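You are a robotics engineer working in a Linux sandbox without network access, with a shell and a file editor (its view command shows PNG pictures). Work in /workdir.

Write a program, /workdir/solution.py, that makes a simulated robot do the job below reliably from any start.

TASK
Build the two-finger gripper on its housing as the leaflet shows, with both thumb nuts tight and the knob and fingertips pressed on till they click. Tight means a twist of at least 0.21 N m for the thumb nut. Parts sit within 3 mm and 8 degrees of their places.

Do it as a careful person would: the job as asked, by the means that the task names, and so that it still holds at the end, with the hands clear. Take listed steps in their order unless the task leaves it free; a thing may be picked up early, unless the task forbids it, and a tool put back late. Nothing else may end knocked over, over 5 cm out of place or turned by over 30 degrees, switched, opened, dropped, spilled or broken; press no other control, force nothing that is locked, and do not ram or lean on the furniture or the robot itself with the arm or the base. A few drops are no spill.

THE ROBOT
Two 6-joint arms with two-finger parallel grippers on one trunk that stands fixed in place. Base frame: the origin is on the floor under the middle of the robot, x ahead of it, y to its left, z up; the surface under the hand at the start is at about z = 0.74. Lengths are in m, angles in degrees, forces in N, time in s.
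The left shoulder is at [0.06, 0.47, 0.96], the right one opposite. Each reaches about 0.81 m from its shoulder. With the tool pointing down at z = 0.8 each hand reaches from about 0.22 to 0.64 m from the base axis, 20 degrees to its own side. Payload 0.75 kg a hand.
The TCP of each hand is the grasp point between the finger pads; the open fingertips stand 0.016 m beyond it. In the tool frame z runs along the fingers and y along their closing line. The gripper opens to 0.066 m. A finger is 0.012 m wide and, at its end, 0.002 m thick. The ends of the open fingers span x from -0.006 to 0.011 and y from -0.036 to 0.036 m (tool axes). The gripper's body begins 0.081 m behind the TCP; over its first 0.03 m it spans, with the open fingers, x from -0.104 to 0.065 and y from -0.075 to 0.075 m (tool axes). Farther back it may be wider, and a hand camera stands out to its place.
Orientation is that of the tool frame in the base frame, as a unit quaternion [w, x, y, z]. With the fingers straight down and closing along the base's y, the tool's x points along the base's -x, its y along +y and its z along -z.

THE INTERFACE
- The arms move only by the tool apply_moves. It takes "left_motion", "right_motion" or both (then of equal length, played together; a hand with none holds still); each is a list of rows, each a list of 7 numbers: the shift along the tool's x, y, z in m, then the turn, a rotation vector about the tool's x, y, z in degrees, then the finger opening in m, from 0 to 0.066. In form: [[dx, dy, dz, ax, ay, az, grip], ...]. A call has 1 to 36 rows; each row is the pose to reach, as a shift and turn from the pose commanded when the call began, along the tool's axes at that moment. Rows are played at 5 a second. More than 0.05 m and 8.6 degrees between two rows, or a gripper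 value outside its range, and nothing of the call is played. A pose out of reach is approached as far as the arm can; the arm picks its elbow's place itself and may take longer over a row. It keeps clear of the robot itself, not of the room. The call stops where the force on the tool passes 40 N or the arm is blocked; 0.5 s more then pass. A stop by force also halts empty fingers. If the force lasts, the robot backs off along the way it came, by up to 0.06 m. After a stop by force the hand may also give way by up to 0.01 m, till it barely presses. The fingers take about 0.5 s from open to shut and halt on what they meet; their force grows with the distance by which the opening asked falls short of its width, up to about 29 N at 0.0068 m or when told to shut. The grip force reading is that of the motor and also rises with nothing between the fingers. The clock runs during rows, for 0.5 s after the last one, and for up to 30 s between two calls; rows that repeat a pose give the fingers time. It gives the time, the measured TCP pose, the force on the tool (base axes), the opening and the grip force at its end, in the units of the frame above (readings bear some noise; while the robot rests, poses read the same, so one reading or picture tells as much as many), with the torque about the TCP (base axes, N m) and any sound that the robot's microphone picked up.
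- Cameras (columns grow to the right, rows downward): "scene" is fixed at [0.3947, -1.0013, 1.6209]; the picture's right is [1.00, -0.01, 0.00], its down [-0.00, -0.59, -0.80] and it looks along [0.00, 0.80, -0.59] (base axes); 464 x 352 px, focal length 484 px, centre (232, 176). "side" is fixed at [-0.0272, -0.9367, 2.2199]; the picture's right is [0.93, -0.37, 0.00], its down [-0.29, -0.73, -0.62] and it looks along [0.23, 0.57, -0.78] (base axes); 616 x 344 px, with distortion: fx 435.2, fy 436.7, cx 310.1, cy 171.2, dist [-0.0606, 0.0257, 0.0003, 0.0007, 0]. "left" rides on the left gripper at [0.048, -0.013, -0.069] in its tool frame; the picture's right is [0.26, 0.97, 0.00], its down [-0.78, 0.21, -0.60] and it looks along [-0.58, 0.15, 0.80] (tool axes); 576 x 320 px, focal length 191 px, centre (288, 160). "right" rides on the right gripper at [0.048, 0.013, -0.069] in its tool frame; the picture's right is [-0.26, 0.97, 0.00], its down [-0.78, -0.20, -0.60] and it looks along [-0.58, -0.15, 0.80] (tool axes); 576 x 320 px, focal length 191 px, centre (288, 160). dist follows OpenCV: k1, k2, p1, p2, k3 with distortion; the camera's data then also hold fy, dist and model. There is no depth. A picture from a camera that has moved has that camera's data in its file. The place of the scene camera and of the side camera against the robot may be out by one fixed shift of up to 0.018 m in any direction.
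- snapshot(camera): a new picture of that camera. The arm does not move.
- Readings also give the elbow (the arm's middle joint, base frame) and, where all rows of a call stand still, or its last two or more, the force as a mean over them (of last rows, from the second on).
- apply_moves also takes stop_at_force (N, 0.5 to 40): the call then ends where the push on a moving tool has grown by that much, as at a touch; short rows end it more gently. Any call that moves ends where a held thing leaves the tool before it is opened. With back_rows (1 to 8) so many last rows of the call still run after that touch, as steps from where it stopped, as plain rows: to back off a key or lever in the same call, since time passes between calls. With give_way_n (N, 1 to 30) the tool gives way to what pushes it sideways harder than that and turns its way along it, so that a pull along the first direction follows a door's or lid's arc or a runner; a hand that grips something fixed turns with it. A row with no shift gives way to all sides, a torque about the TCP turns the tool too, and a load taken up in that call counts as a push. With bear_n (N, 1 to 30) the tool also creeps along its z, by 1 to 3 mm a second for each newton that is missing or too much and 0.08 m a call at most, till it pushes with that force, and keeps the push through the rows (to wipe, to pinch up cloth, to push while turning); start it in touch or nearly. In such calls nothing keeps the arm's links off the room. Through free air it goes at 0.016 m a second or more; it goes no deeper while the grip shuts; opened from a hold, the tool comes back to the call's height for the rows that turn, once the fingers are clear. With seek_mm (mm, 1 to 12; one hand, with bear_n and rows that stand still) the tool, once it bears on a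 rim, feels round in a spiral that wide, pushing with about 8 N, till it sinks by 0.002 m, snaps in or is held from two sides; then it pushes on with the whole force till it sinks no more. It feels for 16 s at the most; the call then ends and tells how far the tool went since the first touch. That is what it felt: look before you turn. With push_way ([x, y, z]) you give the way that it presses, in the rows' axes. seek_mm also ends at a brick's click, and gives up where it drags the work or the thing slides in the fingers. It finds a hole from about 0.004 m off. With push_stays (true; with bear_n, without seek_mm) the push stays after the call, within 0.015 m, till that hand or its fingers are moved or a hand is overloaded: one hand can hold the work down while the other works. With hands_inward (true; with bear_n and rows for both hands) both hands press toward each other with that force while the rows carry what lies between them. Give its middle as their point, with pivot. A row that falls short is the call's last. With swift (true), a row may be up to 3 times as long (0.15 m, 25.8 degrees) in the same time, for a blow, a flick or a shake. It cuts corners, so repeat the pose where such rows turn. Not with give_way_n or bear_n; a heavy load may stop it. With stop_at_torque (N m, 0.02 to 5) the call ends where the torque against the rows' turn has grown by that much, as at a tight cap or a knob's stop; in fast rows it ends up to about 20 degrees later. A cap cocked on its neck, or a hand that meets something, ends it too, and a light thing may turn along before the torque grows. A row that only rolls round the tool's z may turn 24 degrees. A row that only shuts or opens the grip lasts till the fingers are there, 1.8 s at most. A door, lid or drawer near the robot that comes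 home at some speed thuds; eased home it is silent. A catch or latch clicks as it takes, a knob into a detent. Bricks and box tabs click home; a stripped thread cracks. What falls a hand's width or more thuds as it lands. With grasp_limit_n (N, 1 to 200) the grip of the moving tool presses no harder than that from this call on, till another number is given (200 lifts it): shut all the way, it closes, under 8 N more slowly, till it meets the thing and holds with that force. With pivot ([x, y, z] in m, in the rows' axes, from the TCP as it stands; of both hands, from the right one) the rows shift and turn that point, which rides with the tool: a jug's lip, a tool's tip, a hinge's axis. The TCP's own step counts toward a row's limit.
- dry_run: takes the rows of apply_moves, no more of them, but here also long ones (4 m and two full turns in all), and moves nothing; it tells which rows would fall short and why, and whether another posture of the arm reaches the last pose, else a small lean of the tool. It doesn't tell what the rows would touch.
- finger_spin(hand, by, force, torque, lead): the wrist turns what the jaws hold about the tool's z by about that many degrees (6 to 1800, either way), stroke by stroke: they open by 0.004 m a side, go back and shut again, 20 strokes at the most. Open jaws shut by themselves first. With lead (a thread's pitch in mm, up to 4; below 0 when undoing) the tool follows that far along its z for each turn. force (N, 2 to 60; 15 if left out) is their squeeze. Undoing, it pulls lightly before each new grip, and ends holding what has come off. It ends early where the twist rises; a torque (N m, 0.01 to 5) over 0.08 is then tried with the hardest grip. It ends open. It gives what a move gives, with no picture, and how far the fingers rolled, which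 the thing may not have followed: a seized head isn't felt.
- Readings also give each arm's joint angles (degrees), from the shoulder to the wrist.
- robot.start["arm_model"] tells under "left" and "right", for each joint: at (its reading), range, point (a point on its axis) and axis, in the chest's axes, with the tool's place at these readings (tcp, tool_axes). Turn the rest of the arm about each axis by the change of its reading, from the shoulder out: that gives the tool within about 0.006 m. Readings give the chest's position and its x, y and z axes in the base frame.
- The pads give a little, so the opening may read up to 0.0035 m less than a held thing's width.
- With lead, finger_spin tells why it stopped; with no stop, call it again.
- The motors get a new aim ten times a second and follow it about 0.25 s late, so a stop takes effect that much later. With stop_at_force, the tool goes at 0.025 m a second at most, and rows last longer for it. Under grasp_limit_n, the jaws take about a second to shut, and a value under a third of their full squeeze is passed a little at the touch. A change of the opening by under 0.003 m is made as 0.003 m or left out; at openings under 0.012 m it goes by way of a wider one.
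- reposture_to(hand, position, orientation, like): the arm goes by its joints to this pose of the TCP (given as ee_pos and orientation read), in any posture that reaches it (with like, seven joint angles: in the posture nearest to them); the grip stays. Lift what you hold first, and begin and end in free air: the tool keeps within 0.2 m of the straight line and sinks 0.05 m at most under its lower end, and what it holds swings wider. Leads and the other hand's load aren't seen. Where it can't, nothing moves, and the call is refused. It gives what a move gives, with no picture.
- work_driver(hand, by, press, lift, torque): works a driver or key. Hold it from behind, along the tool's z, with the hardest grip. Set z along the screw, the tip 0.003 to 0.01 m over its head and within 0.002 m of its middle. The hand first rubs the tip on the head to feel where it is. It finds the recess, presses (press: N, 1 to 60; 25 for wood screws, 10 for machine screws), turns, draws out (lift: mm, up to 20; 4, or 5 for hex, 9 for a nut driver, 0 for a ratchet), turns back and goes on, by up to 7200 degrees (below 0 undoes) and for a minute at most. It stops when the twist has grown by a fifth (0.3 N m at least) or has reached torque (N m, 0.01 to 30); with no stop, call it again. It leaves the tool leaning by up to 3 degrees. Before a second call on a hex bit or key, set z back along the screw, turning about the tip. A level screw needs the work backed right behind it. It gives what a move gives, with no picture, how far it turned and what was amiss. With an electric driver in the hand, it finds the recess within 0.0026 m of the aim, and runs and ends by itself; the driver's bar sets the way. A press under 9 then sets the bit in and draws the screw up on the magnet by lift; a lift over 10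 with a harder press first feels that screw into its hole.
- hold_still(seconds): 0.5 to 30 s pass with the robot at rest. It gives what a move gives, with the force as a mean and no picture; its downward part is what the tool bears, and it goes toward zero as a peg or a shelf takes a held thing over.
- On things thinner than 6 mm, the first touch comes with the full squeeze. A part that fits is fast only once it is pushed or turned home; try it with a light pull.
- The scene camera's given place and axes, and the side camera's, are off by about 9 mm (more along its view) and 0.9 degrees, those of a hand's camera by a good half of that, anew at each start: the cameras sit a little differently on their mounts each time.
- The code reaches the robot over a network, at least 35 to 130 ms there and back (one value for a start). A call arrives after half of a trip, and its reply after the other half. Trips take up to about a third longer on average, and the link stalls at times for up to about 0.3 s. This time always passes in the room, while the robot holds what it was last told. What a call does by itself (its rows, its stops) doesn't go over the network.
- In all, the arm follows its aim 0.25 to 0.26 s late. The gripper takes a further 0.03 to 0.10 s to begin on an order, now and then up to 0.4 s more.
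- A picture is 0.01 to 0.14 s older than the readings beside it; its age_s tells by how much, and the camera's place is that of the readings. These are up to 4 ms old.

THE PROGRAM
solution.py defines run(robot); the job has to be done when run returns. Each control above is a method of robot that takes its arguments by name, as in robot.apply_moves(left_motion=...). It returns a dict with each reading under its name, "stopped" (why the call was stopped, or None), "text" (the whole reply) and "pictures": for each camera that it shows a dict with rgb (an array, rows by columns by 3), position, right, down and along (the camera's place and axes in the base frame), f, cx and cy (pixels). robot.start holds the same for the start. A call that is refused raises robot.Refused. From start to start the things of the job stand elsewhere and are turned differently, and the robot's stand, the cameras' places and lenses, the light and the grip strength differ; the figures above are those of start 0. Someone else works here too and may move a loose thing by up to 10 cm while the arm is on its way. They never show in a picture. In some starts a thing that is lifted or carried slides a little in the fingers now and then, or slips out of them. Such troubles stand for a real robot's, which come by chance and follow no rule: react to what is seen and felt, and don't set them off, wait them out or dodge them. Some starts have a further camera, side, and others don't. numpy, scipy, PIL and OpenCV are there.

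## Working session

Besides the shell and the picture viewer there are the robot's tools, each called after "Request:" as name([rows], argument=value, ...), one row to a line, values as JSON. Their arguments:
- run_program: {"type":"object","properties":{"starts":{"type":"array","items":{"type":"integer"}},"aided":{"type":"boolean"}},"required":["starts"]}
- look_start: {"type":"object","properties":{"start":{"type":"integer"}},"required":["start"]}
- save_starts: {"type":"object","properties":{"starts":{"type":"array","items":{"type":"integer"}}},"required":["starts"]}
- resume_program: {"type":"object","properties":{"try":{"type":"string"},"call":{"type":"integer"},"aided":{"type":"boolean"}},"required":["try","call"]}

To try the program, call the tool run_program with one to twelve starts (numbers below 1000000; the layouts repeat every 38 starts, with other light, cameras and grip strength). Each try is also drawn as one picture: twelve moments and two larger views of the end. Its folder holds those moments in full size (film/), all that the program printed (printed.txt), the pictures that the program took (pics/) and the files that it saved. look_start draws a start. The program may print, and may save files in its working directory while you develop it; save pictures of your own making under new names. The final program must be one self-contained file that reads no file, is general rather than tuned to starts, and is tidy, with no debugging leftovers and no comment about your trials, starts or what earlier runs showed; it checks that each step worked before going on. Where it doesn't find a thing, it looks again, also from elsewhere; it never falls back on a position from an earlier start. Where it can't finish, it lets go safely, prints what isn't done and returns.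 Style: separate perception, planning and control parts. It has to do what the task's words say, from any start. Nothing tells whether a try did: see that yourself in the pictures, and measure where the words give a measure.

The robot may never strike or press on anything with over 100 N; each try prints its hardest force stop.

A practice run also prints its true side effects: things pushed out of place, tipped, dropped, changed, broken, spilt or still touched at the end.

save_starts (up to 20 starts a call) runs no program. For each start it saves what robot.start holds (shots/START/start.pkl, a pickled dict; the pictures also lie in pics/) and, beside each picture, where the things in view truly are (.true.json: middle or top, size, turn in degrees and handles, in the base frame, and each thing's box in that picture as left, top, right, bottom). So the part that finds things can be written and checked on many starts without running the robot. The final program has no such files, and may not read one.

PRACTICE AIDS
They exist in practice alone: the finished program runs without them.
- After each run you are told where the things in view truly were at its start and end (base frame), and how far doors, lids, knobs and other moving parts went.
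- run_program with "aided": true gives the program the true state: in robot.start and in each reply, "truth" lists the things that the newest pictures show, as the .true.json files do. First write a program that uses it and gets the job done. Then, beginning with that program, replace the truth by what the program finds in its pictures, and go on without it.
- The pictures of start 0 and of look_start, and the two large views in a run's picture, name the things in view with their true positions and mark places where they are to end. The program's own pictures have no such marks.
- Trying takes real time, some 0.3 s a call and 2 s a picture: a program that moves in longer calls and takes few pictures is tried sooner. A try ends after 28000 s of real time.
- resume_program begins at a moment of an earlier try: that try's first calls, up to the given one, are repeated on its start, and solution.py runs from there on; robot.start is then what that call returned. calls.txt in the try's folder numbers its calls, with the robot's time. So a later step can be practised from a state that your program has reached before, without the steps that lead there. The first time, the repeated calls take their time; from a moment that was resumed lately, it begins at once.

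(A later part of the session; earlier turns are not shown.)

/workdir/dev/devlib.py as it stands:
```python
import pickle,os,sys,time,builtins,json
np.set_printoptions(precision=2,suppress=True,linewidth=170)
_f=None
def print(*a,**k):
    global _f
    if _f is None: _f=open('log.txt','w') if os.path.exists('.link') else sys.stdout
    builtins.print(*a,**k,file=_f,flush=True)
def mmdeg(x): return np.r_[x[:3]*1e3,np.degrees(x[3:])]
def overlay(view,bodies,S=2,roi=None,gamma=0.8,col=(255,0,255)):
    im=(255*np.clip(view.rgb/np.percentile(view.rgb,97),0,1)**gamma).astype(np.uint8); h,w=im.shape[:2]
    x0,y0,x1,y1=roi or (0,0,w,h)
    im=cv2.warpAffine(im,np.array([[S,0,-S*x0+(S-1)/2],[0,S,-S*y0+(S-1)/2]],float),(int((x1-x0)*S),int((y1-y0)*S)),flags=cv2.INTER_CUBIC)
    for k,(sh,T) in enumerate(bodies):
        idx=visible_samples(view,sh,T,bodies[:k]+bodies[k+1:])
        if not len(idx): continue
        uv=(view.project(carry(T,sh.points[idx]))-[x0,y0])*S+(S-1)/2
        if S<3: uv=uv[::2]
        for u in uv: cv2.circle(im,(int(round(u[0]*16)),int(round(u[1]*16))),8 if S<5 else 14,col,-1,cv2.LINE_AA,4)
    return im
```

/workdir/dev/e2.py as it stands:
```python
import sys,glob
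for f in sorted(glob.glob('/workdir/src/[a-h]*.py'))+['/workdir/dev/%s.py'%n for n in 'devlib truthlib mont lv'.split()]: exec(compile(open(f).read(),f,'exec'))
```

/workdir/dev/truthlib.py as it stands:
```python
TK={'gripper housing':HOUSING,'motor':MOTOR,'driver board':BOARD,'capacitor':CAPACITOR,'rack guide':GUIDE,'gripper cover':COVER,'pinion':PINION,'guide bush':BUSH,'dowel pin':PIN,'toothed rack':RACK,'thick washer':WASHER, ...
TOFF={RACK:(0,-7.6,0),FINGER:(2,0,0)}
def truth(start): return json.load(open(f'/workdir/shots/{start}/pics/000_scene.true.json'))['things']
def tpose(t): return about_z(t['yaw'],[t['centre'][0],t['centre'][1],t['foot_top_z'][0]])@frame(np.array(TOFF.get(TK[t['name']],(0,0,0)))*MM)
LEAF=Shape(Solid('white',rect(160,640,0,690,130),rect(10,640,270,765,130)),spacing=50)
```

```bash
cd /workdir; ls; wc -l src/*.py dev/j1.py dev/r*.py dev/e2.py dev/truthlib.py dev/devlib.py; cat src/a_geometry.py src/b_shapes.py
```

```text
dev
pics
runs
shots
solution.py
src
start0
v
   75 src/a_geometry.py
  132 src/b_shapes.py
   48 src/c_hand.py
   90 src/c_parts.py
   77 src/d_kinematics.py
  332 src/e_vision.py
   94 src/g_planning.py
  135 src/g_planning2.py
  189 src/h_control.py
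  226 dev/j1.py
   26 dev/r1.py
   21 dev/r2.py
   56 dev/r3.py
   51 dev/r4.py
   26 dev/rec.py
    2 dev/e2.py
    5 dev/truthlib.py
   19 dev/devlib.py
 1604 total
import cv2
import numpy as np
from scipy.spatial.transform import Rotation

MM = 1e-3
UP = np.array([0.0, 0.0, 1.0])


# ======================================================================================
# Geometry
# ======================================================================================

def unit(v):
    v = np.asarray(v, float)
    return v / np.maximum(np.linalg.norm(v, axis=-1, keepdims=True), 1e-12)


def turn(vector):
    """Rotation matrix of a rotation vector in radians."""
    return cv2.Rodrigues(np.array(vector, float))[0]


def turn_of(R):
    return Rotation.from_matrix(R[:3, :3]).as_rotvec()


def frame(p=(0, 0, 0), R=None):
    T = np.eye(4)
    T[:3, 3] = p
    if R is not None:
        T[:3, :3] = R
    return T


def about_z(degrees, p=(0, 0, 0)):
    return frame(p, turn(UP * np.radians(degrees)))


def inverse(T):
    return frame(-T[:3, :3].T @ T[:3, 3], T[:3, :3].T)


def carry(T, points):
    return np.asarray(points, float) @ T[:3, :3].T + T[:3, 3]


def twisted(T, twist, centre=(0, 0, 0)):
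    """T shifted by twist[:3] and turned by twist[3:] about centre, all in the outer frame."""
    R = turn(twist[3:])
    return frame(R @ (T[:3, 3] - centre) + centre + twist[:3], R @ T[:3, :3])


def twist_between(A, B, centre):
    """The twist about centre that takes A to B."""
    M = B @ inverse(A)
    return np.r_[carry(M, centre) - centre, turn_of(M)]


def yaw_of(T):
    return np.degrees(np.arctan2(T[1, 0] - T[0, 1], T[0, 0] + T[1, 1]))


def tilt_of(T):
    return np.degrees(np.arccos(np.clip(T[2, 2], -1, 1)))


def wrap(degrees, period=360.0):
    return (degrees + period / 2) % period - period / 2


def cross(a, b):
    a, b = np.asarray(a), np.asarray(b)
    return np.stack([a[..., 1] * b[..., 2] - a[..., 2] * b[..., 1],
                     a[..., 2] * b[..., 0] - a[..., 0] * b[..., 2],
                     a[..., 0] * b[..., 1] - a[..., 1] * b[..., 0]], -1)


# ======================================================================================
# Solid models (sizes in mm)
# ======================================================================================

def disc(diameter, z, x=0.0, y=0.0, sides=32):
    a = np.arange(sides) * 2 * np.pi / sides
    r = diameter / 2 * (1 + (np.pi / sides) ** 2 / 3)
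    return np.c_[x + r * np.cos(a), y + r * np.sin(a), np.full(sides, float(z))]


def rect(length, width, z, x=0.0, y=0.0, corner=0.0):
    points = []
    for k, (sx, sy) in enumerate(((1, 1), (-1, 1), (-1, -1), (1, -1))):
        for a in np.radians(90 * k + (np.linspace(0, 90, 5) if corner else np.zeros(1))):
            points.append([x + sx * (length / 2 - corner) + corner * np.cos(a),
                           y + sy * (width / 2 - corner) + corner * np.sin(a), z])
    return np.array(points)


class Solid:
    """A convex body lofted through rings of points from the bottom up, with its colour and its holes."""

    def __init__(self, colour, *rings, holes=()):
        self.colour = colour
        self.rings = np.array(rings, float) * MM
        self.holes = holes
        a, b = self.rings[:-1], self.rings[1:]
        self.sides = unit(cross(np.roll(b, -1, 1) - a, b - np.roll(a, -1, 1)))
        self.caps = [sign * unit(cross(r, np.roll(r, -1, 0)).sum(0))
                     for sign, r in ((-1, self.rings[0]), (1, self.rings[-1]))]
        self.corners = self.rings.reshape(-1, 3)
        self.middle = (self.corners.min(0) + self.corners.max(0)) / 2
        self.radius = np.linalg.norm(self.corners - self.middle, axis=1).max()
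        self.normals = np.vstack([self.sides.reshape(-1, 3)] + self.caps)
        self.offsets = (self.corners @ self.normals.T).max(0)

    def edges(self, hollow=False):
        """Both ends of each edge and the outward normals of the faces that meet in it."""
        rings, count = self.rings, self.rings.shape[1]
        sides = -self.sides if hollow else self.sides
        faces = np.concatenate([np.tile(self.caps[0], (1, count, 1)), sides, np.tile(self.caps[1], (1, count, 1))])
        level = rings, np.roll(rings, -1, 1), faces[:-1], faces[1:]
        rising = rings[:-1], rings[1:], sides, np.roll(sides, 1, 1)
        return [np.vstack([a.reshape(-1, 3), b.reshape(-1, 3)]) for a, b in zip(level, rising)]

    def span(self, origin, ways, grow=0.0):
        """Where the rays origin + t * ways enter and leave the body, and the face that they enter by."""
        rate = ways @ self.normals.T
        rate[np.abs(rate) < 1e-12] = 1e-12
        t = (self.offsets + grow - self.normals @ origin) / rate
        entries = np.where(rate < 0, t, -np.inf)
        return entries.max(1), np.where(rate > 0, t, np.inf).min(1), entries.argmax(1)


class Shape:
    """Several solids as one rigid thing, with sample points along all its edges."""

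    def __init__(self, *solids, spacing=1.5, marked=None):
        """marked picks, from the samples' places in mm, those that pictures are to be searched for."""
        self.solids = solids
        groups = [(s.edges(), k) for k, s in enumerate(solids)]
        groups += [(h.edges(hollow=True), k) for k, s in enumerate(solids) for h in s.holes]
        a, b, n1, n2 = (np.vstack([g[i] for g, _ in groups]) for i in range(4))
        owner = np.concatenate([np.full(len(g[0]), k) for g, k in groups])
        length = np.linalg.norm(b - a, axis=1)
        counts = np.maximum(np.round(length / (spacing * MM)), 1).astype(int)
        edge = np.repeat(np.arange(len(a)), counts)
        along = np.concatenate([(np.arange(n) + 0.5) / n for n in counts])
        self.steps = ((b - a) / counts[:, None])[edge]
        self.points = a[edge] + (b - a)[edge] * along[:, None]
        self.n1, self.n2, self.owner = n1[edge], n2[edge], owner[edge]
        self.crease = (self.n1 * self.n2).sum(1) < np.cos(np.radians(28))
        self.marked = marked(*(self.points / MM).T) if marked else np.ones(len(self.points), bool)
        self.corners = np.vstack([s.corners for s in solids])
        self.low, self.high = self.corners.min(0), self.corners.max(0)
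        self.middle = (self.low + self.high) / 2
        self.radius = np.linalg.norm(self.corners - self.middle, axis=1).max()

    def outline(self, eye):
        """Which samples lie on a silhouette or on a crease that faces the eye, and which on a silhouette."""
        rays = self.points - eye
        front1, front2 = (rays * self.n1).sum(1) < 0, (rays * self.n2).sum(1) < 0
        return (front1 ^ front2) | (self.crease & (front1 | front2)), front1 ^ front2

    def hides(self, eye, points, grow=-0.15 * MM):
        """Which points this shape hides from the eye (both in the shape's frame)."""
        hidden = np.zeros(len(points), bool)
        ways = points - eye
        far = np.linalg.norm(ways, axis=1)
        ways = ways / far[:, None]
        for solid in self.solids:
            offset = solid.middle - eye
            depth, reach = ways @ offset, solid.radius + abs(grow)
            near = np.flatnonzero(~hidden & (offset @ offset - depth ** 2 < reach ** 2) & (depth - reach < far))
            if not len(near):
                continue
            enter, leave, _ = solid.span(eye, ways[near], grow)
            leave = np.minimum(leave, far[near])
            hit = (enter < leave) & (leave > 0)
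            near, enter, leave = near[hit], enter[hit], leave[hit]
            solid_there = np.ones(len(near), bool)
            for hole in solid.holes if len(near) else ():
                first, last, _ = hole.span(eye, ways[near], 0.15 * MM)
                solid_there &= ~((first <= enter) & (last >= leave))
            hidden[near[solid_there]] = True
        return hidden


def cylinder(colour, diameter, z0, z1, x=0.0, y=0.0, top=0.0, foot=0.0, holes=(), sides=32):
    """An upright cylinder whose top and foot may be chamfered."""
    profile = [(diameter - 2 * foot, z0)] * bool(foot) + [(diameter, z0 + foot), (diameter, z1 - top)]
    profile += [(diameter - 2 * top, z1)] * bool(top)
    return Solid(colour, *[disc(d, z, x, y, sides) for d, z in profile], holes=holes)


def block(colour, length, width, z0, z1, x=0.0, y=0.0, top=0.0, corner=0.0, holes=()):
    """An upright box whose corners may be rounded and whose top may be chamfered."""
    profile = [(0, z0), (0, z1 - top)] + [(top, z1)] * bool(top)
    return Solid(colour, *[rect(length - 2 * c, width - 2 * c, z, x, y, max(corner - c, 0.1) if corner else 0)
                           for c, z in profile], holes=holes)


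def bore(diameter, z0, z1, x=0.0, y=0.0, lead=0.0):
    return cylinder(None, diameter, z0, z1, x, y, sides=24) if not lead else Solid(
        None, *[disc(d, z, x, y, 24) for d, z in ((diameter, z0), (diameter, z1 - lead), (diameter + 2 * lead, z1))])


def slot(length, width, z0, z1, x=0.0, y=0.0, lead=0.0):
    return Solid(None, *[rect(length + 2 * c, width + 2 * c, z, x, y)
                         for c, z in [(0, z0), (0, z1 - lead)] + [(lead, z1)] * bool(lead)])
```

```bash
cd /workdir; cat src/c_hand.py src/c_parts.py
```

```text
# ======================================================================================
# The robot's hand (tool axes, mm)
# ======================================================================================

JAW_TIP = 16.0
# Sections through a finger: z, then from and to in x, then from and to in y beyond the opening.
JAW_WEDGE = ((-30, -17.6, 18.0, 4.6, 22.0), (JAW_TIP, -1.1, 8.6, 0.0, 2.0))
JAW_ROOT = ((-56, -25, 22, 6.0, 24.0), (-44, -22, 29, 5.0, 24.0), (-33, -18, 27, 4.0, 23.0), (-19, -12, 15.6, 3.0, 18.0))
# Boxes round the rest of the hand: from and to in x, y and z.
HAND_BOXES = ((-24, 24, -76, 76, -112, -79), (-105, -50, -24, 24, -135, -79), (24, 66, -28, 28, -110, -62),
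              (-26, 26, -60, 60, -80, -56), (-36, 36, -40, 40, -235, -112))


def jaw_shape(way):
    """A finger as pictures show it; only the long straight edges of its tapering end are searched for."""
    def loft(sections):
        return Solid("black", *[rect(x1 - x0, y1 - y0, z, (x0 + x1) / 2, way * (y0 + y1) / 2) for z, x0, x1, y0, y1 in sections])

    def marked(x, y, z):
        inner = way * y < (JAW_TIP - z) * 0.1 + 0.3
        return (z > -16) & np.where(x > 8, ~inner, inner)

    return Shape(loft(JAW_WEDGE), loft(JAW_ROOT), marked=marked)


JAW, OTHER_JAW = jaw_shape(1), jaw_shape(-1)


def box_points(x0, x1, y0, y1, z0, z1, spacing):
    axes = [np.linspace(a, b, int(np.ceil((b - a) / spacing)) + 1) for a, b in ((x0, x1), (y0, y1), (z0, z1))]
    grid = np.stack(np.meshgrid(*axes), -1).reshape(-1, 3)
    return grid[((grid == grid.min(0)) | (grid == grid.max(0))).any(1)]


def jaw_points():
    points = []
    for sections, levels in ((JAW_WEDGE, np.arange(JAW_TIP, -20, -4)), (JAW_ROOT, np.arange(-20, -57, -6))):
        table = np.array(sections, float)
        for z in levels:
            x0, x1, y0, y1 = (np.interp(z, table[:, 0], table[:, k]) for k in range(1, 5))
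            points.append(box_points(x0, x1, y0, y1, z, z, 4 if z > -20 else 7))
    return np.vstack(points) * MM


JAW_POINTS = jaw_points()
BODY_POINTS = np.vstack([box_points(*box, 14) for box in HAND_BOXES]) * MM


# ======================================================================================
# The kit (each part's own axes are those of the housing once it is fitted; mm)
# ======================================================================================

class Grip:
    """Two opposite faces to hold a part by: their distance, the height of their top and how deep the fingertips go."""

    def __init__(self, width, top, depths, across="y", x=0.0, y=0.0, force=200, cost=0.0):
        self.width, self.top, self.depths, self.x, self.y = width, top, depths, x, y
        self.headings, self.force, self.cost = (0, 180) if across == "y" else (90, -90), force, cost


class Kind:
    """A sort of thing. It looks and fits the same after a turn by period degrees; 0 stands for round."""

    def __init__(self, name, period, solids, grips=(), marked=None):
        self.name, self.period, self.grips = name, period, grips
        self.shape = Shape(*solids, marked=marked)


def tooth(colour, root, tip, height, pose):
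    """A tooth along x; root and tip are each a distance and a width."""
    outline = [(root[0], -root[1] / 2), (tip[0], -tip[1] / 2), (tip[0], tip[1] / 2), (root[0], root[1] / 2)]
    return Solid(colour, *[carry(pose, [(x, y, z) for x, y in outline]) for z in (0, height)])


HOUSING = Kind("housing", 360, [
    block("steel", 190, 99.7, 0, 12.6, corner=4.6),
    block("slate", 150, 56, 24.1, 53.5, corner=4.2, holes=[
        bore(33, 28, 53.5), bore(16.6, 33, 53.5, 29.5), slot(13, 41.3, 33, 53.5, -31),
        bore(10.5, 40, 53.5, 50, -18), bore(10.5, 40, 53.5, -50, 18)]),
    *[cylinder("steel", 7.8, 53.5, 104, x, top=1, sides=16) for x in (63, -63)]])
HOLDER = Kind("washer holder", 360, [
    block("slate", 181.5, 40, 0, 13.4, corner=4, holes=[bore(9.6, 0, 13.4, x) for x in (-22.5, -67.5)]),
    *[cylinder("slate", d, z0, z1, x, sides=16) for x in (22.5, 67.5) for d, z0, z1 in ((17.4, 13.4, 24), (8, 24, 28.5))]])
BOARD = Kind("driver board", 180, [block("green", 11, 39.8, 0, 32.6)],
             [Grip(11, 33, (9,), "x"), Grip(40, 33, (7,), "y", cost=3)])
CAPACITOR = Kind("capacitor", 0, [cylinder("navy", 15.5, 0, 31.6, sides=24)], [Grip(16, 32, (9,))])
MOTOR = Kind("motor", 0, [cylinder("black", 31.8, 0, 7.3), cylinder("steel", 31.8, 7.3, 38.5),
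                          cylinder("steel", 5.7, 38.5, 63, top=0.8, sides=16)], [Grip(32, 38.5, (9,))])
PIN = Kind("dowel pin", 0, [cylinder("steel", 10, 0, 26, top=1.2, sides=24)], [Grip(10, 26, (9,))])
GUIDE = Kind("rack guide", 180, [
    block("white", 150, 56, 0, 28.9, corner=4, holes=[slot(78.7, 46.8, 16.8, 28.9), bore(8.4, 0, 28.9, 63), bore(8.4, 0, 28.9, -63)]),
    *[block("white", 21.5, 3.1, 16.8, 23.9, -28.6 * way, 10 * way) for way in (1, -1)]], [Grip(56, 29, (14,))])
PINION = Kind("pinion", 360 / 14, [
    cylinder("brass", 23.4, 0, 11.6), cylinder("brass", 11.9, 11.6, 40, top=1.2, sides=24),
    *[tooth("brass", (11.4, 2.0), (15.8, 0.7), 11, about_z(90 + k * 360 / 14)) for k in range(14)]], [Grip(12, 40, (15, 11))])
RACK = Kind("rack", 360, [
    block("steel", 70, 6.9, 0, 11.9, 0, 19.65), block("steel", 14.1, 9.2, 0, 11.9, 28, 11.6),
    block("steel", 14.1, 14.1, 0, 40, 28, 0, top=1.5),
    *[tooth("steel", (0, 4.2), (4, 1.6), 11.9, about_z(-90, (2 * np.pi * (k - 4.5), 16.25, 0))) for k in range(8)]],
    [Grip(14, 40, (17, 12), "x", 28), Grip(14, 40, (17, 12), "y", 28)])
COVER = Kind("cover", 180, [block("blue", 150, 56, 0, 8.2, corner=4, holes=[
    bore(17.6, 0, 8.2), *[bore(9, 0, 8.2, x) for x in (63, -63)], *[slot(24.3, 15.7, 0, 8.2, x) for x in (28, -28)]])],
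    [Grip(56, 9, (7,))])
BUSH = Kind("guide bush", 0, [cylinder("black", 16.6, 0, 7.8), cylinder("black", 21.8, 7.8, 16.6, holes=[bore(12.6, 7.8, 16.6)])],
            [Grip(22, 17, (7,))])
KNOB = Kind("knob", 0, [cylinder("red", 21.8, 0, 12)], [Grip(22, 13, (9,))])
WASHER = Kind("washer", 0, [cylinder("steel", 22.8, 0, 3.9, holes=[bore(9.4, 0, 3.9)])], [Grip(23, 4, (4.5,))])
NUT = Kind("thumb nut", 0, [cylinder("black", 18.6, 0, 12.1), cylinder("black", 26.9, 12.1, 23.8, holes=[bore(10, 12.1, 23.8)])],
           [Grip(27, 24, (10,))])
FINGER = Kind("finger", 360, [
    block("steel", 22, 22.6, 0, 21.5), Solid("steel", rect(21.3, 20.1, 21.5), rect(14.1, 20, 52, -10.1)),
    block("steel", 8.2, 14, 52, 65, -10.1, top=1.2)],
    [Grip(20, 52, (14,), "y", -7), Grip(8, 65, (11,), "x", -10, cost=2)])
FINGERTIP = Kind("fingertip", 180, [block("orange", 14, 21, 0, 21, corner=2.4)],
                 [Grip(14, 21.5, (13,), "x"), Grip(21, 21.5, (13,), "y")])

PLATFORM = Shape(block("black", 100, 1100, 31, 95, 126), spacing=50)


class Seat:
    """A part's place on the housing, the height above it at which the part first engages and that at which it is let go."""

    def __init__(self, kind, x, y, z, entry, yaw=0.0, release=0.0):
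        self.kind, self.local = kind, about_z(yaw, np.array([x, y, z]) * MM)
        self.entry, self.release = entry * MM, release * MM


SEATS = [
    Seat(BOARD, -31, 0, 33.8, 20), Seat(CAPACITOR, 29.5, 0, 34, 20), Seat(MOTOR, 0, 0, 27.6, 26),
    Seat(PIN, 50, -18, 41, 13), Seat(PIN, -50, 18, 41, 13),
    Seat(GUIDE, 0, 0, 54.3, 50), Seat(PINION, 0, 0, 71.3, 20),
    Seat(RACK, 0, 0, 71.3, 13), Seat(RACK, 0, 0, 71.3, 13, 180),
    Seat(COVER, 0, 0, 84, 27), Seat(BUSH, 0, 0, 85, 26), Seat(KNOB, 0, 0, 103, 8),
    Seat(WASHER, 63, 0, 92.3, 12, release=4), Seat(WASHER, -63, 0, 92.3, 12, release=4), Seat(NUT, 63, 0, 96.3, 8), Seat(NUT, -63, 0, 96.3, 8),
    Seat(FINGER, 28, 0, 93, 18), Seat(FINGER, -28, 0, 93, 18, 180),
    Seat(FINGERTIP, 17.9, 0, 145, 13), Seat(FINGERTIP, -17.9, 0, 145, 13)]
```

```bash
cd /workdir; cat src/e_vision.py
```

```text
# ======================================================================================
# Perception: pictures and edges
# ======================================================================================

def picture_pose(picture):
    u, _, v = np.linalg.svd(np.array([picture["right"], picture["down"], picture["along"]], float).T)
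    return frame(picture["position"], u @ v)


class View:
    """One picture of a hand camera, with the arm's readings and the camera's best known pose."""

    def __init__(self, picture, arm):
        self.arm, self.q, self.opening, self.read_pose = arm, arm.q.copy(), arm.opening, arm.read_pose
        self.rgb = np.asarray(picture["rgb"])[..., :3]
        self.size = np.array(self.rgb.shape[1::-1])
        self.focal, self.centre = picture["f"], np.array([picture["cx"], picture["cy"]]) - 0.5
        white = max(float(np.percentile(self.rgb[::4, ::4].max(2), 85)), 40.0)
        self.tones = cv2.GaussianBlur((self.rgb.astype(np.float32) * (0.9 / white)) ** 0.6, (0, 0), 0.6)
        self.refresh()

    def refresh(self):
        self.tool = self.arm.corrected(self.q, self.read_pose)
        self.T = self.tool @ self.arm.mount
        self.eye = self.T[:3, 3]

    def project(self, points):
        P = (points - self.eye) @ self.T[:3, :3]
        return P[..., :2] / np.maximum(P[..., 2:], 1e-3) * self.focal + self.centre

    def contains(self, pixels, margin=3):
        return ((pixels > margin) & (pixels < self.size - 1 - margin)).all(-1)

    def rays(self, pixels):
        flat = (np.asarray(pixels, float) - self.centre) / self.focal
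        return np.concatenate([flat, np.ones(flat.shape[:-1] + (1,))], -1) @ self.T[:3, :3].T

    def on_level(self, pixels, z):
        rays = self.rays(pixels)
        return self.eye + rays * ((z - self.eye[2]) / np.minimum(rays[..., 2:], -1e-3))

    def jaws(self):
        return [(JAW, self.tool @ about_z(0, (0, self.opening / 2, 0))),
                (OTHER_JAW, self.tool @ about_z(0, (0, -self.opening / 2, 0)))]


def hidden_by(eye, points, bodies, grow):
    """Which points are hidden from the eye by one of the bodies, each a shape and its pose."""
    hidden = np.zeros(len(points), bool)
    if not len(points):
        return hidden
    ways = unit(points - eye)
    axis = unit(ways.mean(0))
    spread, far = np.arccos(np.clip((ways @ axis).min(), -1, 1)), np.linalg.norm(points - eye, axis=1).max()
    for shape, T in bodies:
        offset = carry(T, shape.middle) - eye
        distance, radius = np.linalg.norm(offset), shape.radius + grow
        if distance > radius and (distance - radius > far or np.arccos(np.clip(offset @ axis / distance, -1, 1))
                                  > spread + np.arcsin(radius / distance)):
            continue
        back, open_ = inverse(T), np.flatnonzero(~hidden)
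        hidden[open_] = shape.hides(carry(back, eye), carry(back, points[open_]), grow)
    return hidden


def visible_samples(view, shape, T, bodies):
    """The edge samples of a shape that show in a view."""
    eye = carry(inverse(T), view.eye)
    chosen = np.flatnonzero(shape.outline(eye)[0] & shape.marked)
    chosen = chosen[view.contains(view.project(carry(T, shape.points[chosen])))]
    chosen = chosen[~shape.hides(eye, shape.points[chosen])]
    return chosen[~hidden_by(view.eye, carry(T, shape.points[chosen]), bodies, 0.6 * MM)]


class Probe:
    """The picture's edges across each visible edge sample of a posed shape."""

    def __init__(self, view, shape, T, chosen, reach):
        self.chosen = chosen
        self.points = carry(T, shape.points[chosen])
        self.pixels = view.project(self.points)
        along = (view.project(self.points + 0.01 * shape.steps[chosen] @ T[:3, :3].T) - self.pixels) * 100
        self.weights = np.minimum(np.linalg.norm(along, axis=1) / 2.5, 1)
        along = unit(along)
        self.across = np.c_[-along[:, 1], along[:, 0]]
        P = (self.points - view.eye) @ view.T[:3, :3]
        slope = np.c_[self.across, -(self.across * P[:, :2]).sum(1) / P[:, 2]] * (view.focal / P[:, 2:])
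        self.slope = slope @ view.T[:3, :3].T
        offsets = np.arange(-reach - 1, reach + 1.01, 0.5)
        lines = self.pixels[:, None] + self.across[:, None] * offsets[:, None]
        profile = sum(cv2.remap(view.tones, (lines + k * along[:, None]).astype(np.float32), None, cv2.INTER_LINEAR,
                                borderMode=cv2.BORDER_REPLICATE) for k in (-0.8, 0, 0.8)) / 3
        change = np.linalg.norm(profile[:, 2:] - profile[:, :-2], axis=2)
        before, at, after = change[:, :-2], change[:, 1:-1], change[:, 2:]
        peaks = np.where((at > before) & (at >= after), at, 0)
        best = np.argsort(-peaks, 1)[:, :4]
        before, at, after, peaks = (np.take_along_axis(a, best, 1) for a in (before, at, after, peaks))
        self.found = offsets[2:-2][best] + (peaks > 0) * 0.25 * (before - after) / np.minimum(before - 2 * at + after, -1e-9)
        self.strength = peaks ** 2 / (peaks ** 2 + 0.05 ** 2) * np.minimum(1, 1.5 * peaks / (peaks[:, :1] + 1e-6))

    def rates(self, centre):
        """Pixels that each sample moves across its edge for a twist of the shape about centre."""
        return np.c_[self.slope, cross(self.points - centre, self.slope)]

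    def match(self, shift, sigma):
        """For samples moved by shift: where their edges lie, and how far that is trusted."""
        likely = self.strength * np.exp(-0.5 * ((self.found - shift[:, None]) / sigma) ** 2)
        total = likely.sum(1)
        return ((likely * self.found).sum(1) / (total + 1e-9),
                self.weights * (self.strength * likely).sum(1) / (total + 0.15))


# ======================================================================================
# Perception: one filter for the arms' calibration and the poses of all things
# ======================================================================================

def spread(shift, angle):
    """Six standard deviations from mm and degrees, each one number or three."""
    return np.r_[np.ones(3) * shift * MM, np.ones(3) * np.radians(angle)]


def twist_map(R, origin, centre):
    """Turns a twist about origin in the axes R into a twist about centre in the base frame."""
    M = np.zeros((6, 6))
    M[:3, :3] = M[3:, 3:] = R
    M[:3, 3:] = cross(R.T, centre - origin).T
    return M


class Thing:
    """A part or fixture. Its pose is kept against its parent: the table (None), an arm or the housing."""

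    def __init__(self, kind, local, slot):
        self.kind, self.shape, self.local, self.slot = kind, kind.shape, local, slot
        self.parent = None
        self.lost = False

    def pose(self, view=None):
        if self.parent is None:
            return self.local
        return (view.tool if view and view.arm is self.parent else self.parent.pose()) @ self.local


class Fit:
    """How well a thing's edges agreed with a picture."""

    def __init__(self, seen=0.0, quality=0.0):
        self.seen, self.quality = seen, quality


class Scene:
    """Keeps the things' poses and the arms' calibration, with their joint covariance."""

    SCALES = ((40, 18.0), (24, 10.0), (14, 5.0), (7, 2.5), (4, 1.2), (3, 0.8))
    JOINT_DOUBT = np.radians([1.2, 1.0, 1.0, 2.5, 1.5, 2.5])
    JOINT_DRIFT = np.radians([0.01, 0.02, 0.03, 0.04, 0.04, 0.03])
    JOINT_FLEX = np.radians([0.07, 0.12, 0.16, 0.18, 0.2, 0.14])

    def __init__(self, arms):
        self.arms, self.things = arms, []
        self.slots = {arm: np.arange(18).reshape(3, 6) + 18 * k for k, arm in enumerate(arms)}
        self.P = np.diag(np.tile(np.r_[self.JOINT_DOUBT, self.JOINT_FLEX, spread(4.5, 0.6)], len(arms)) ** 2)
        self.last_posture = {arm: arm.q.copy() for arm in arms}

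    def add(self, kind, pose, doubt):
        thing = Thing(kind, pose, np.arange(6) + len(self.P))
        self.P = np.pad(self.P, (0, 6))
        self.things.append(thing)
        self.put(thing, None, pose, doubt)
        return thing

    def put(self, thing, parent, local, doubt):
        """Sets a thing's pose anew."""
        thing.parent, thing.local, thing.lost = parent, local, False
        self.P[thing.slot], self.P[:, thing.slot] = 0, 0
        self.loosen(thing, doubt)

    def loosen(self, thing, doubt, axes=np.eye(3)):
        """Allows for a thing having moved; axes are those of the doubt in its parent's frame."""
        M = twist_map(axes, 0 * UP, 0 * UP) * doubt
        self.P[np.ix_(thing.slot, thing.slot)] += M @ M.T

    def hand_over(self, thing, parent):
        """Gives a thing another parent where it stands."""
        pose, base = thing.pose(), parent.pose() if parent else np.eye(4)
        F = np.eye(len(self.P))
        F[thing.slot] = twist_map(base[:3, :3].T, 0 * UP, 0 * UP) @ (self.motion(thing, pose[:3, 3]) - self.motion(parent, pose[:3, 3]))
        self.P = F @ self.P @ F.T
        thing.parent, thing.local = parent, inverse(base) @ pose

    def motion(self, body, centre, view=None):
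        """The twist of a thing or an arm's tool about centre for each entry of the state."""
        M = np.zeros((6, len(self.P)))
        if isinstance(body, Thing):
            M = self.motion(body.parent, centre, view)
            pose = body.pose(view)
            M[:, body.slot] = twist_map(pose[:3, :3] @ body.local[:3, :3].T, pose[:3, 3], centre)
        elif body is not None:
            q = view.q if view and view.arm is body else body.q
            M[:, self.slots[body][:2].ravel()] = np.tile(jacobian(body.side, q + body.offsets, centre), 2)
        return M

    def shift(self, x):
        for arm, (bias, flex, mount) in self.slots.items():
            arm.offsets, arm.flex = arm.offsets + np.degrees(x[bias] + x[flex]), arm.flex + np.degrees(x[flex])
            arm.mount = twisted(arm.mount, x[mount], arm.mount[:3, 3])
        for thing in self.things:
            thing.local = twisted(thing.local, x[thing.slot], thing.local[:3, 3])

    def pin(self, thing, error, doubt):
        """Takes in that a thing's pose in the base frame lacks the twist error, known to within doubt."""
        A = self.motion(thing, thing.pose()[:3, 3])
        gain = self.P @ A.T @ np.linalg.inv(A @ self.P @ A.T + np.diag(doubt ** 2))
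        self.shift(gain @ error)
        self.P = self.P - gain @ A @ self.P
        self.P = (self.P + self.P.T) / 2

    def bodies(self, view, but=None):
        return [(t.shape, t.pose(view)) for t in self.things if t is not but and not t.lost] + view.jaws()

    def _model(self, view, targets):
        """For the targets' twists against the camera: their poses, Jacobian and what the state leaves unexplained."""
        poses = [target.pose(view) if isinstance(target, Thing) else view.jaws()[target][1] for target in targets]
        shapes = [target.shape if isinstance(target, Thing) else view.jaws()[target][0] for target in targets]
        A, wobble, noise, centres = [], [], np.zeros((6 * len(targets),) * 2), []
        for k, (target, shape, pose) in enumerate(zip(targets, shapes, poses)):
            body = target if isinstance(target, Thing) else view.arm
            centre = carry(pose, shape.middle)
            camera = self.motion(view.arm, centre, view)
            camera[:, self.slots[view.arm][2]] = twist_map(view.tool[:3, :3], view.eye, centre)
            A.append(self.motion(body, centre, view) - camera)
            rides = body is view.arm or body.parent is view.arm
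            wobble.append(twist_map(np.eye(3), view.tool[:3, 3], centre) * spread(0.12, 0.04) * (not rides))
            distance, ray = np.linalg.norm(centre - view.eye), unit(centre - view.eye)
            blur = 0.25 * distance / view.focal + 0.05 * MM
            block = np.diag(np.repeat([blur, blur / shape.radius], 3) ** 2)
            block[:3, :3] += np.outer(ray, ray) * (1.2 * blur * distance / shape.radius) ** 2
            noise[6 * k:6 * k + 6, 6 * k:6 * k + 6] = block
            centres.append(centre)
        wobble = np.vstack(wobble)
        return shapes, poses, centres, np.vstack(A), noise + wobble @ wobble.T

    def _fit(self, view, targets):
        """Fits the targets from coarse to fine; moves the state and returns what it takes to finish or undo that."""
        moved, extra = np.zeros(len(self.P)), np.zeros((len(targets), 6))
        fits, probes = [Fit() for _ in targets], [None] * len(targets)
        scales = None
        while scales is None or scales:
            view.refresh()
            shapes, poses, centres, A, noise = self._model(view, targets)
            S = A @ self.P @ A.T + noise
            if scales is None:
                doubts = [view.focal * np.sqrt(np.trace(S[6 * k:6 * k + 3, 6 * k:6 * k + 3]) / 3 + np.trace(
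                    S[6 * k + 3:6 * k + 6, 6 * k + 3:6 * k + 6]) * shapes[k].radius ** 2 / 12) / np.linalg.norm(c - view.eye)
                    for k, c in enumerate(centres)]
                scales = [s for s in self.SCALES if s[1] <= max(1.6 * max(doubts), 1.3)] + [self.SCALES[-1]]
            reach, sigma = scales.pop(0)
            rates = []
            for k, target in enumerate(targets):
                pose, probes[k] = twisted(poses[k], extra[k], centres[k]), None
                if sigma <= max(2.5 * doubts[k], 2.5):
                    others = [b for b in self.bodies(view, target) if b[0] is not shapes[k] or isinstance(target, Thing)]
                    chosen = visible_samples(view, shapes[k], pose, others)
                    if len(chosen) >= 6:
                        probes[k] = Probe(view, shapes[k], pose, chosen[::2] if sigma > 2 and len(chosen) > 150 else chosen, reach)
                rates.append(probes[k] and probes[k].rates(centres[k]))
            prior, r = np.linalg.inv(S), extra.copy()
            for _ in range(6):
                H, b = prior.copy(), -prior @ A @ moved
                for k, (probe, J) in enumerate(zip(probes, rates)):
                    if probe:
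                        found, weight = probe.match(J @ (r[k] - extra[k]), sigma)
                        fits[k] = Fit(probe.weights.sum(), weight.sum() / probe.weights.sum())
                        weighted = J.T * (weight * 0.35 / sigma ** 2)
                        H[6 * k:6 * k + 6, 6 * k:6 * k + 6] += weighted @ J
                        b[6 * k:6 * k + 6] += weighted @ (found + J @ extra[k])
                    else:
                        fits[k] = Fit()
                r = np.linalg.solve(H, b).reshape(-1, 6)
            pull = prior @ (r.ravel() + A @ moved)
            step = self.P @ A.T @ pull - moved
            self.shift(step)
            moved, extra = moved + step, (noise @ pull).reshape(-1, 6)
        gain = self.P @ A.T
        return fits, self.P - gain @ (prior - prior @ np.linalg.solve(H, prior)) @ gain.T

    def state(self):
        return ([(a.offsets, a.flex, a.mount) for a in self.arms], [(t.parent, t.local, t.lost) for t in self.things], self.P.copy())

    def restore(self, state):
        for arm, calibration in zip(self.arms, state[0]):
            arm.offsets, arm.flex, arm.mount = calibration
        for thing, (parent, local, lost) in zip(self.things, state[1]):
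            thing.parent, thing.local, thing.lost = parent, local, lost
        self.P = state[2].copy()

    def in_view(self, view, within):
        near = [t for t in self.things if not t.lost and t.parent not in [a for a in self.arms if a is not view.arm]]
        middles = [carry(t.pose(view), t.shape.middle) for t in near]
        return [t for t, m in zip(near, middles) if np.linalg.norm(m - view.eye) < within + 2 * t.shape.radius
                and view.contains(view.project(m), -view.focal * t.shape.radius / np.linalg.norm(m - view.eye))]

    def follow(self, arm, q):
        """Lets what was learnt of an arm's flex in one posture fade on the way to another."""
        travel = np.abs(q - self.last_posture[arm]).sum() + 1
        self.last_posture[arm] = q
        keep, (bias, flex, _) = np.exp(-travel / 50), self.slots[arm]
        arm.offsets, arm.flex = arm.offsets - (1 - keep) * arm.flex, keep * arm.flex
        self.P[flex] *= keep
        self.P[:, flex] *= keep
        self.P[flex, flex] += (1 - keep ** 2) * self.JOINT_FLEX ** 2
        self.P[bias, bias] += self.JOINT_DRIFT ** 2 * travel / 60

    def observe(self, view, things=None, least=0.42):
        """Takes a picture in. Things that don't fit it are left as they were. Returns the fit of each."""
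        self.follow(view.arm, view.q)
        view.refresh()
        targets = [0, 1] + list(self.in_view(view, 0.28) if things is None else things)
        before, results = self.state(), {}
        while targets:
            fits, P = self._fit(view, targets)
            results.update(zip(targets, fits))
            good = [t for t, fit in zip(targets, fits) if fit.quality >= least or not fit.seen]
            if len(good) == len(targets):
                self.P = (P + P.T) / 2
                break
            self.restore(before)
            targets = [t for t in good if results[t].seen]
        view.refresh()
        return results
```

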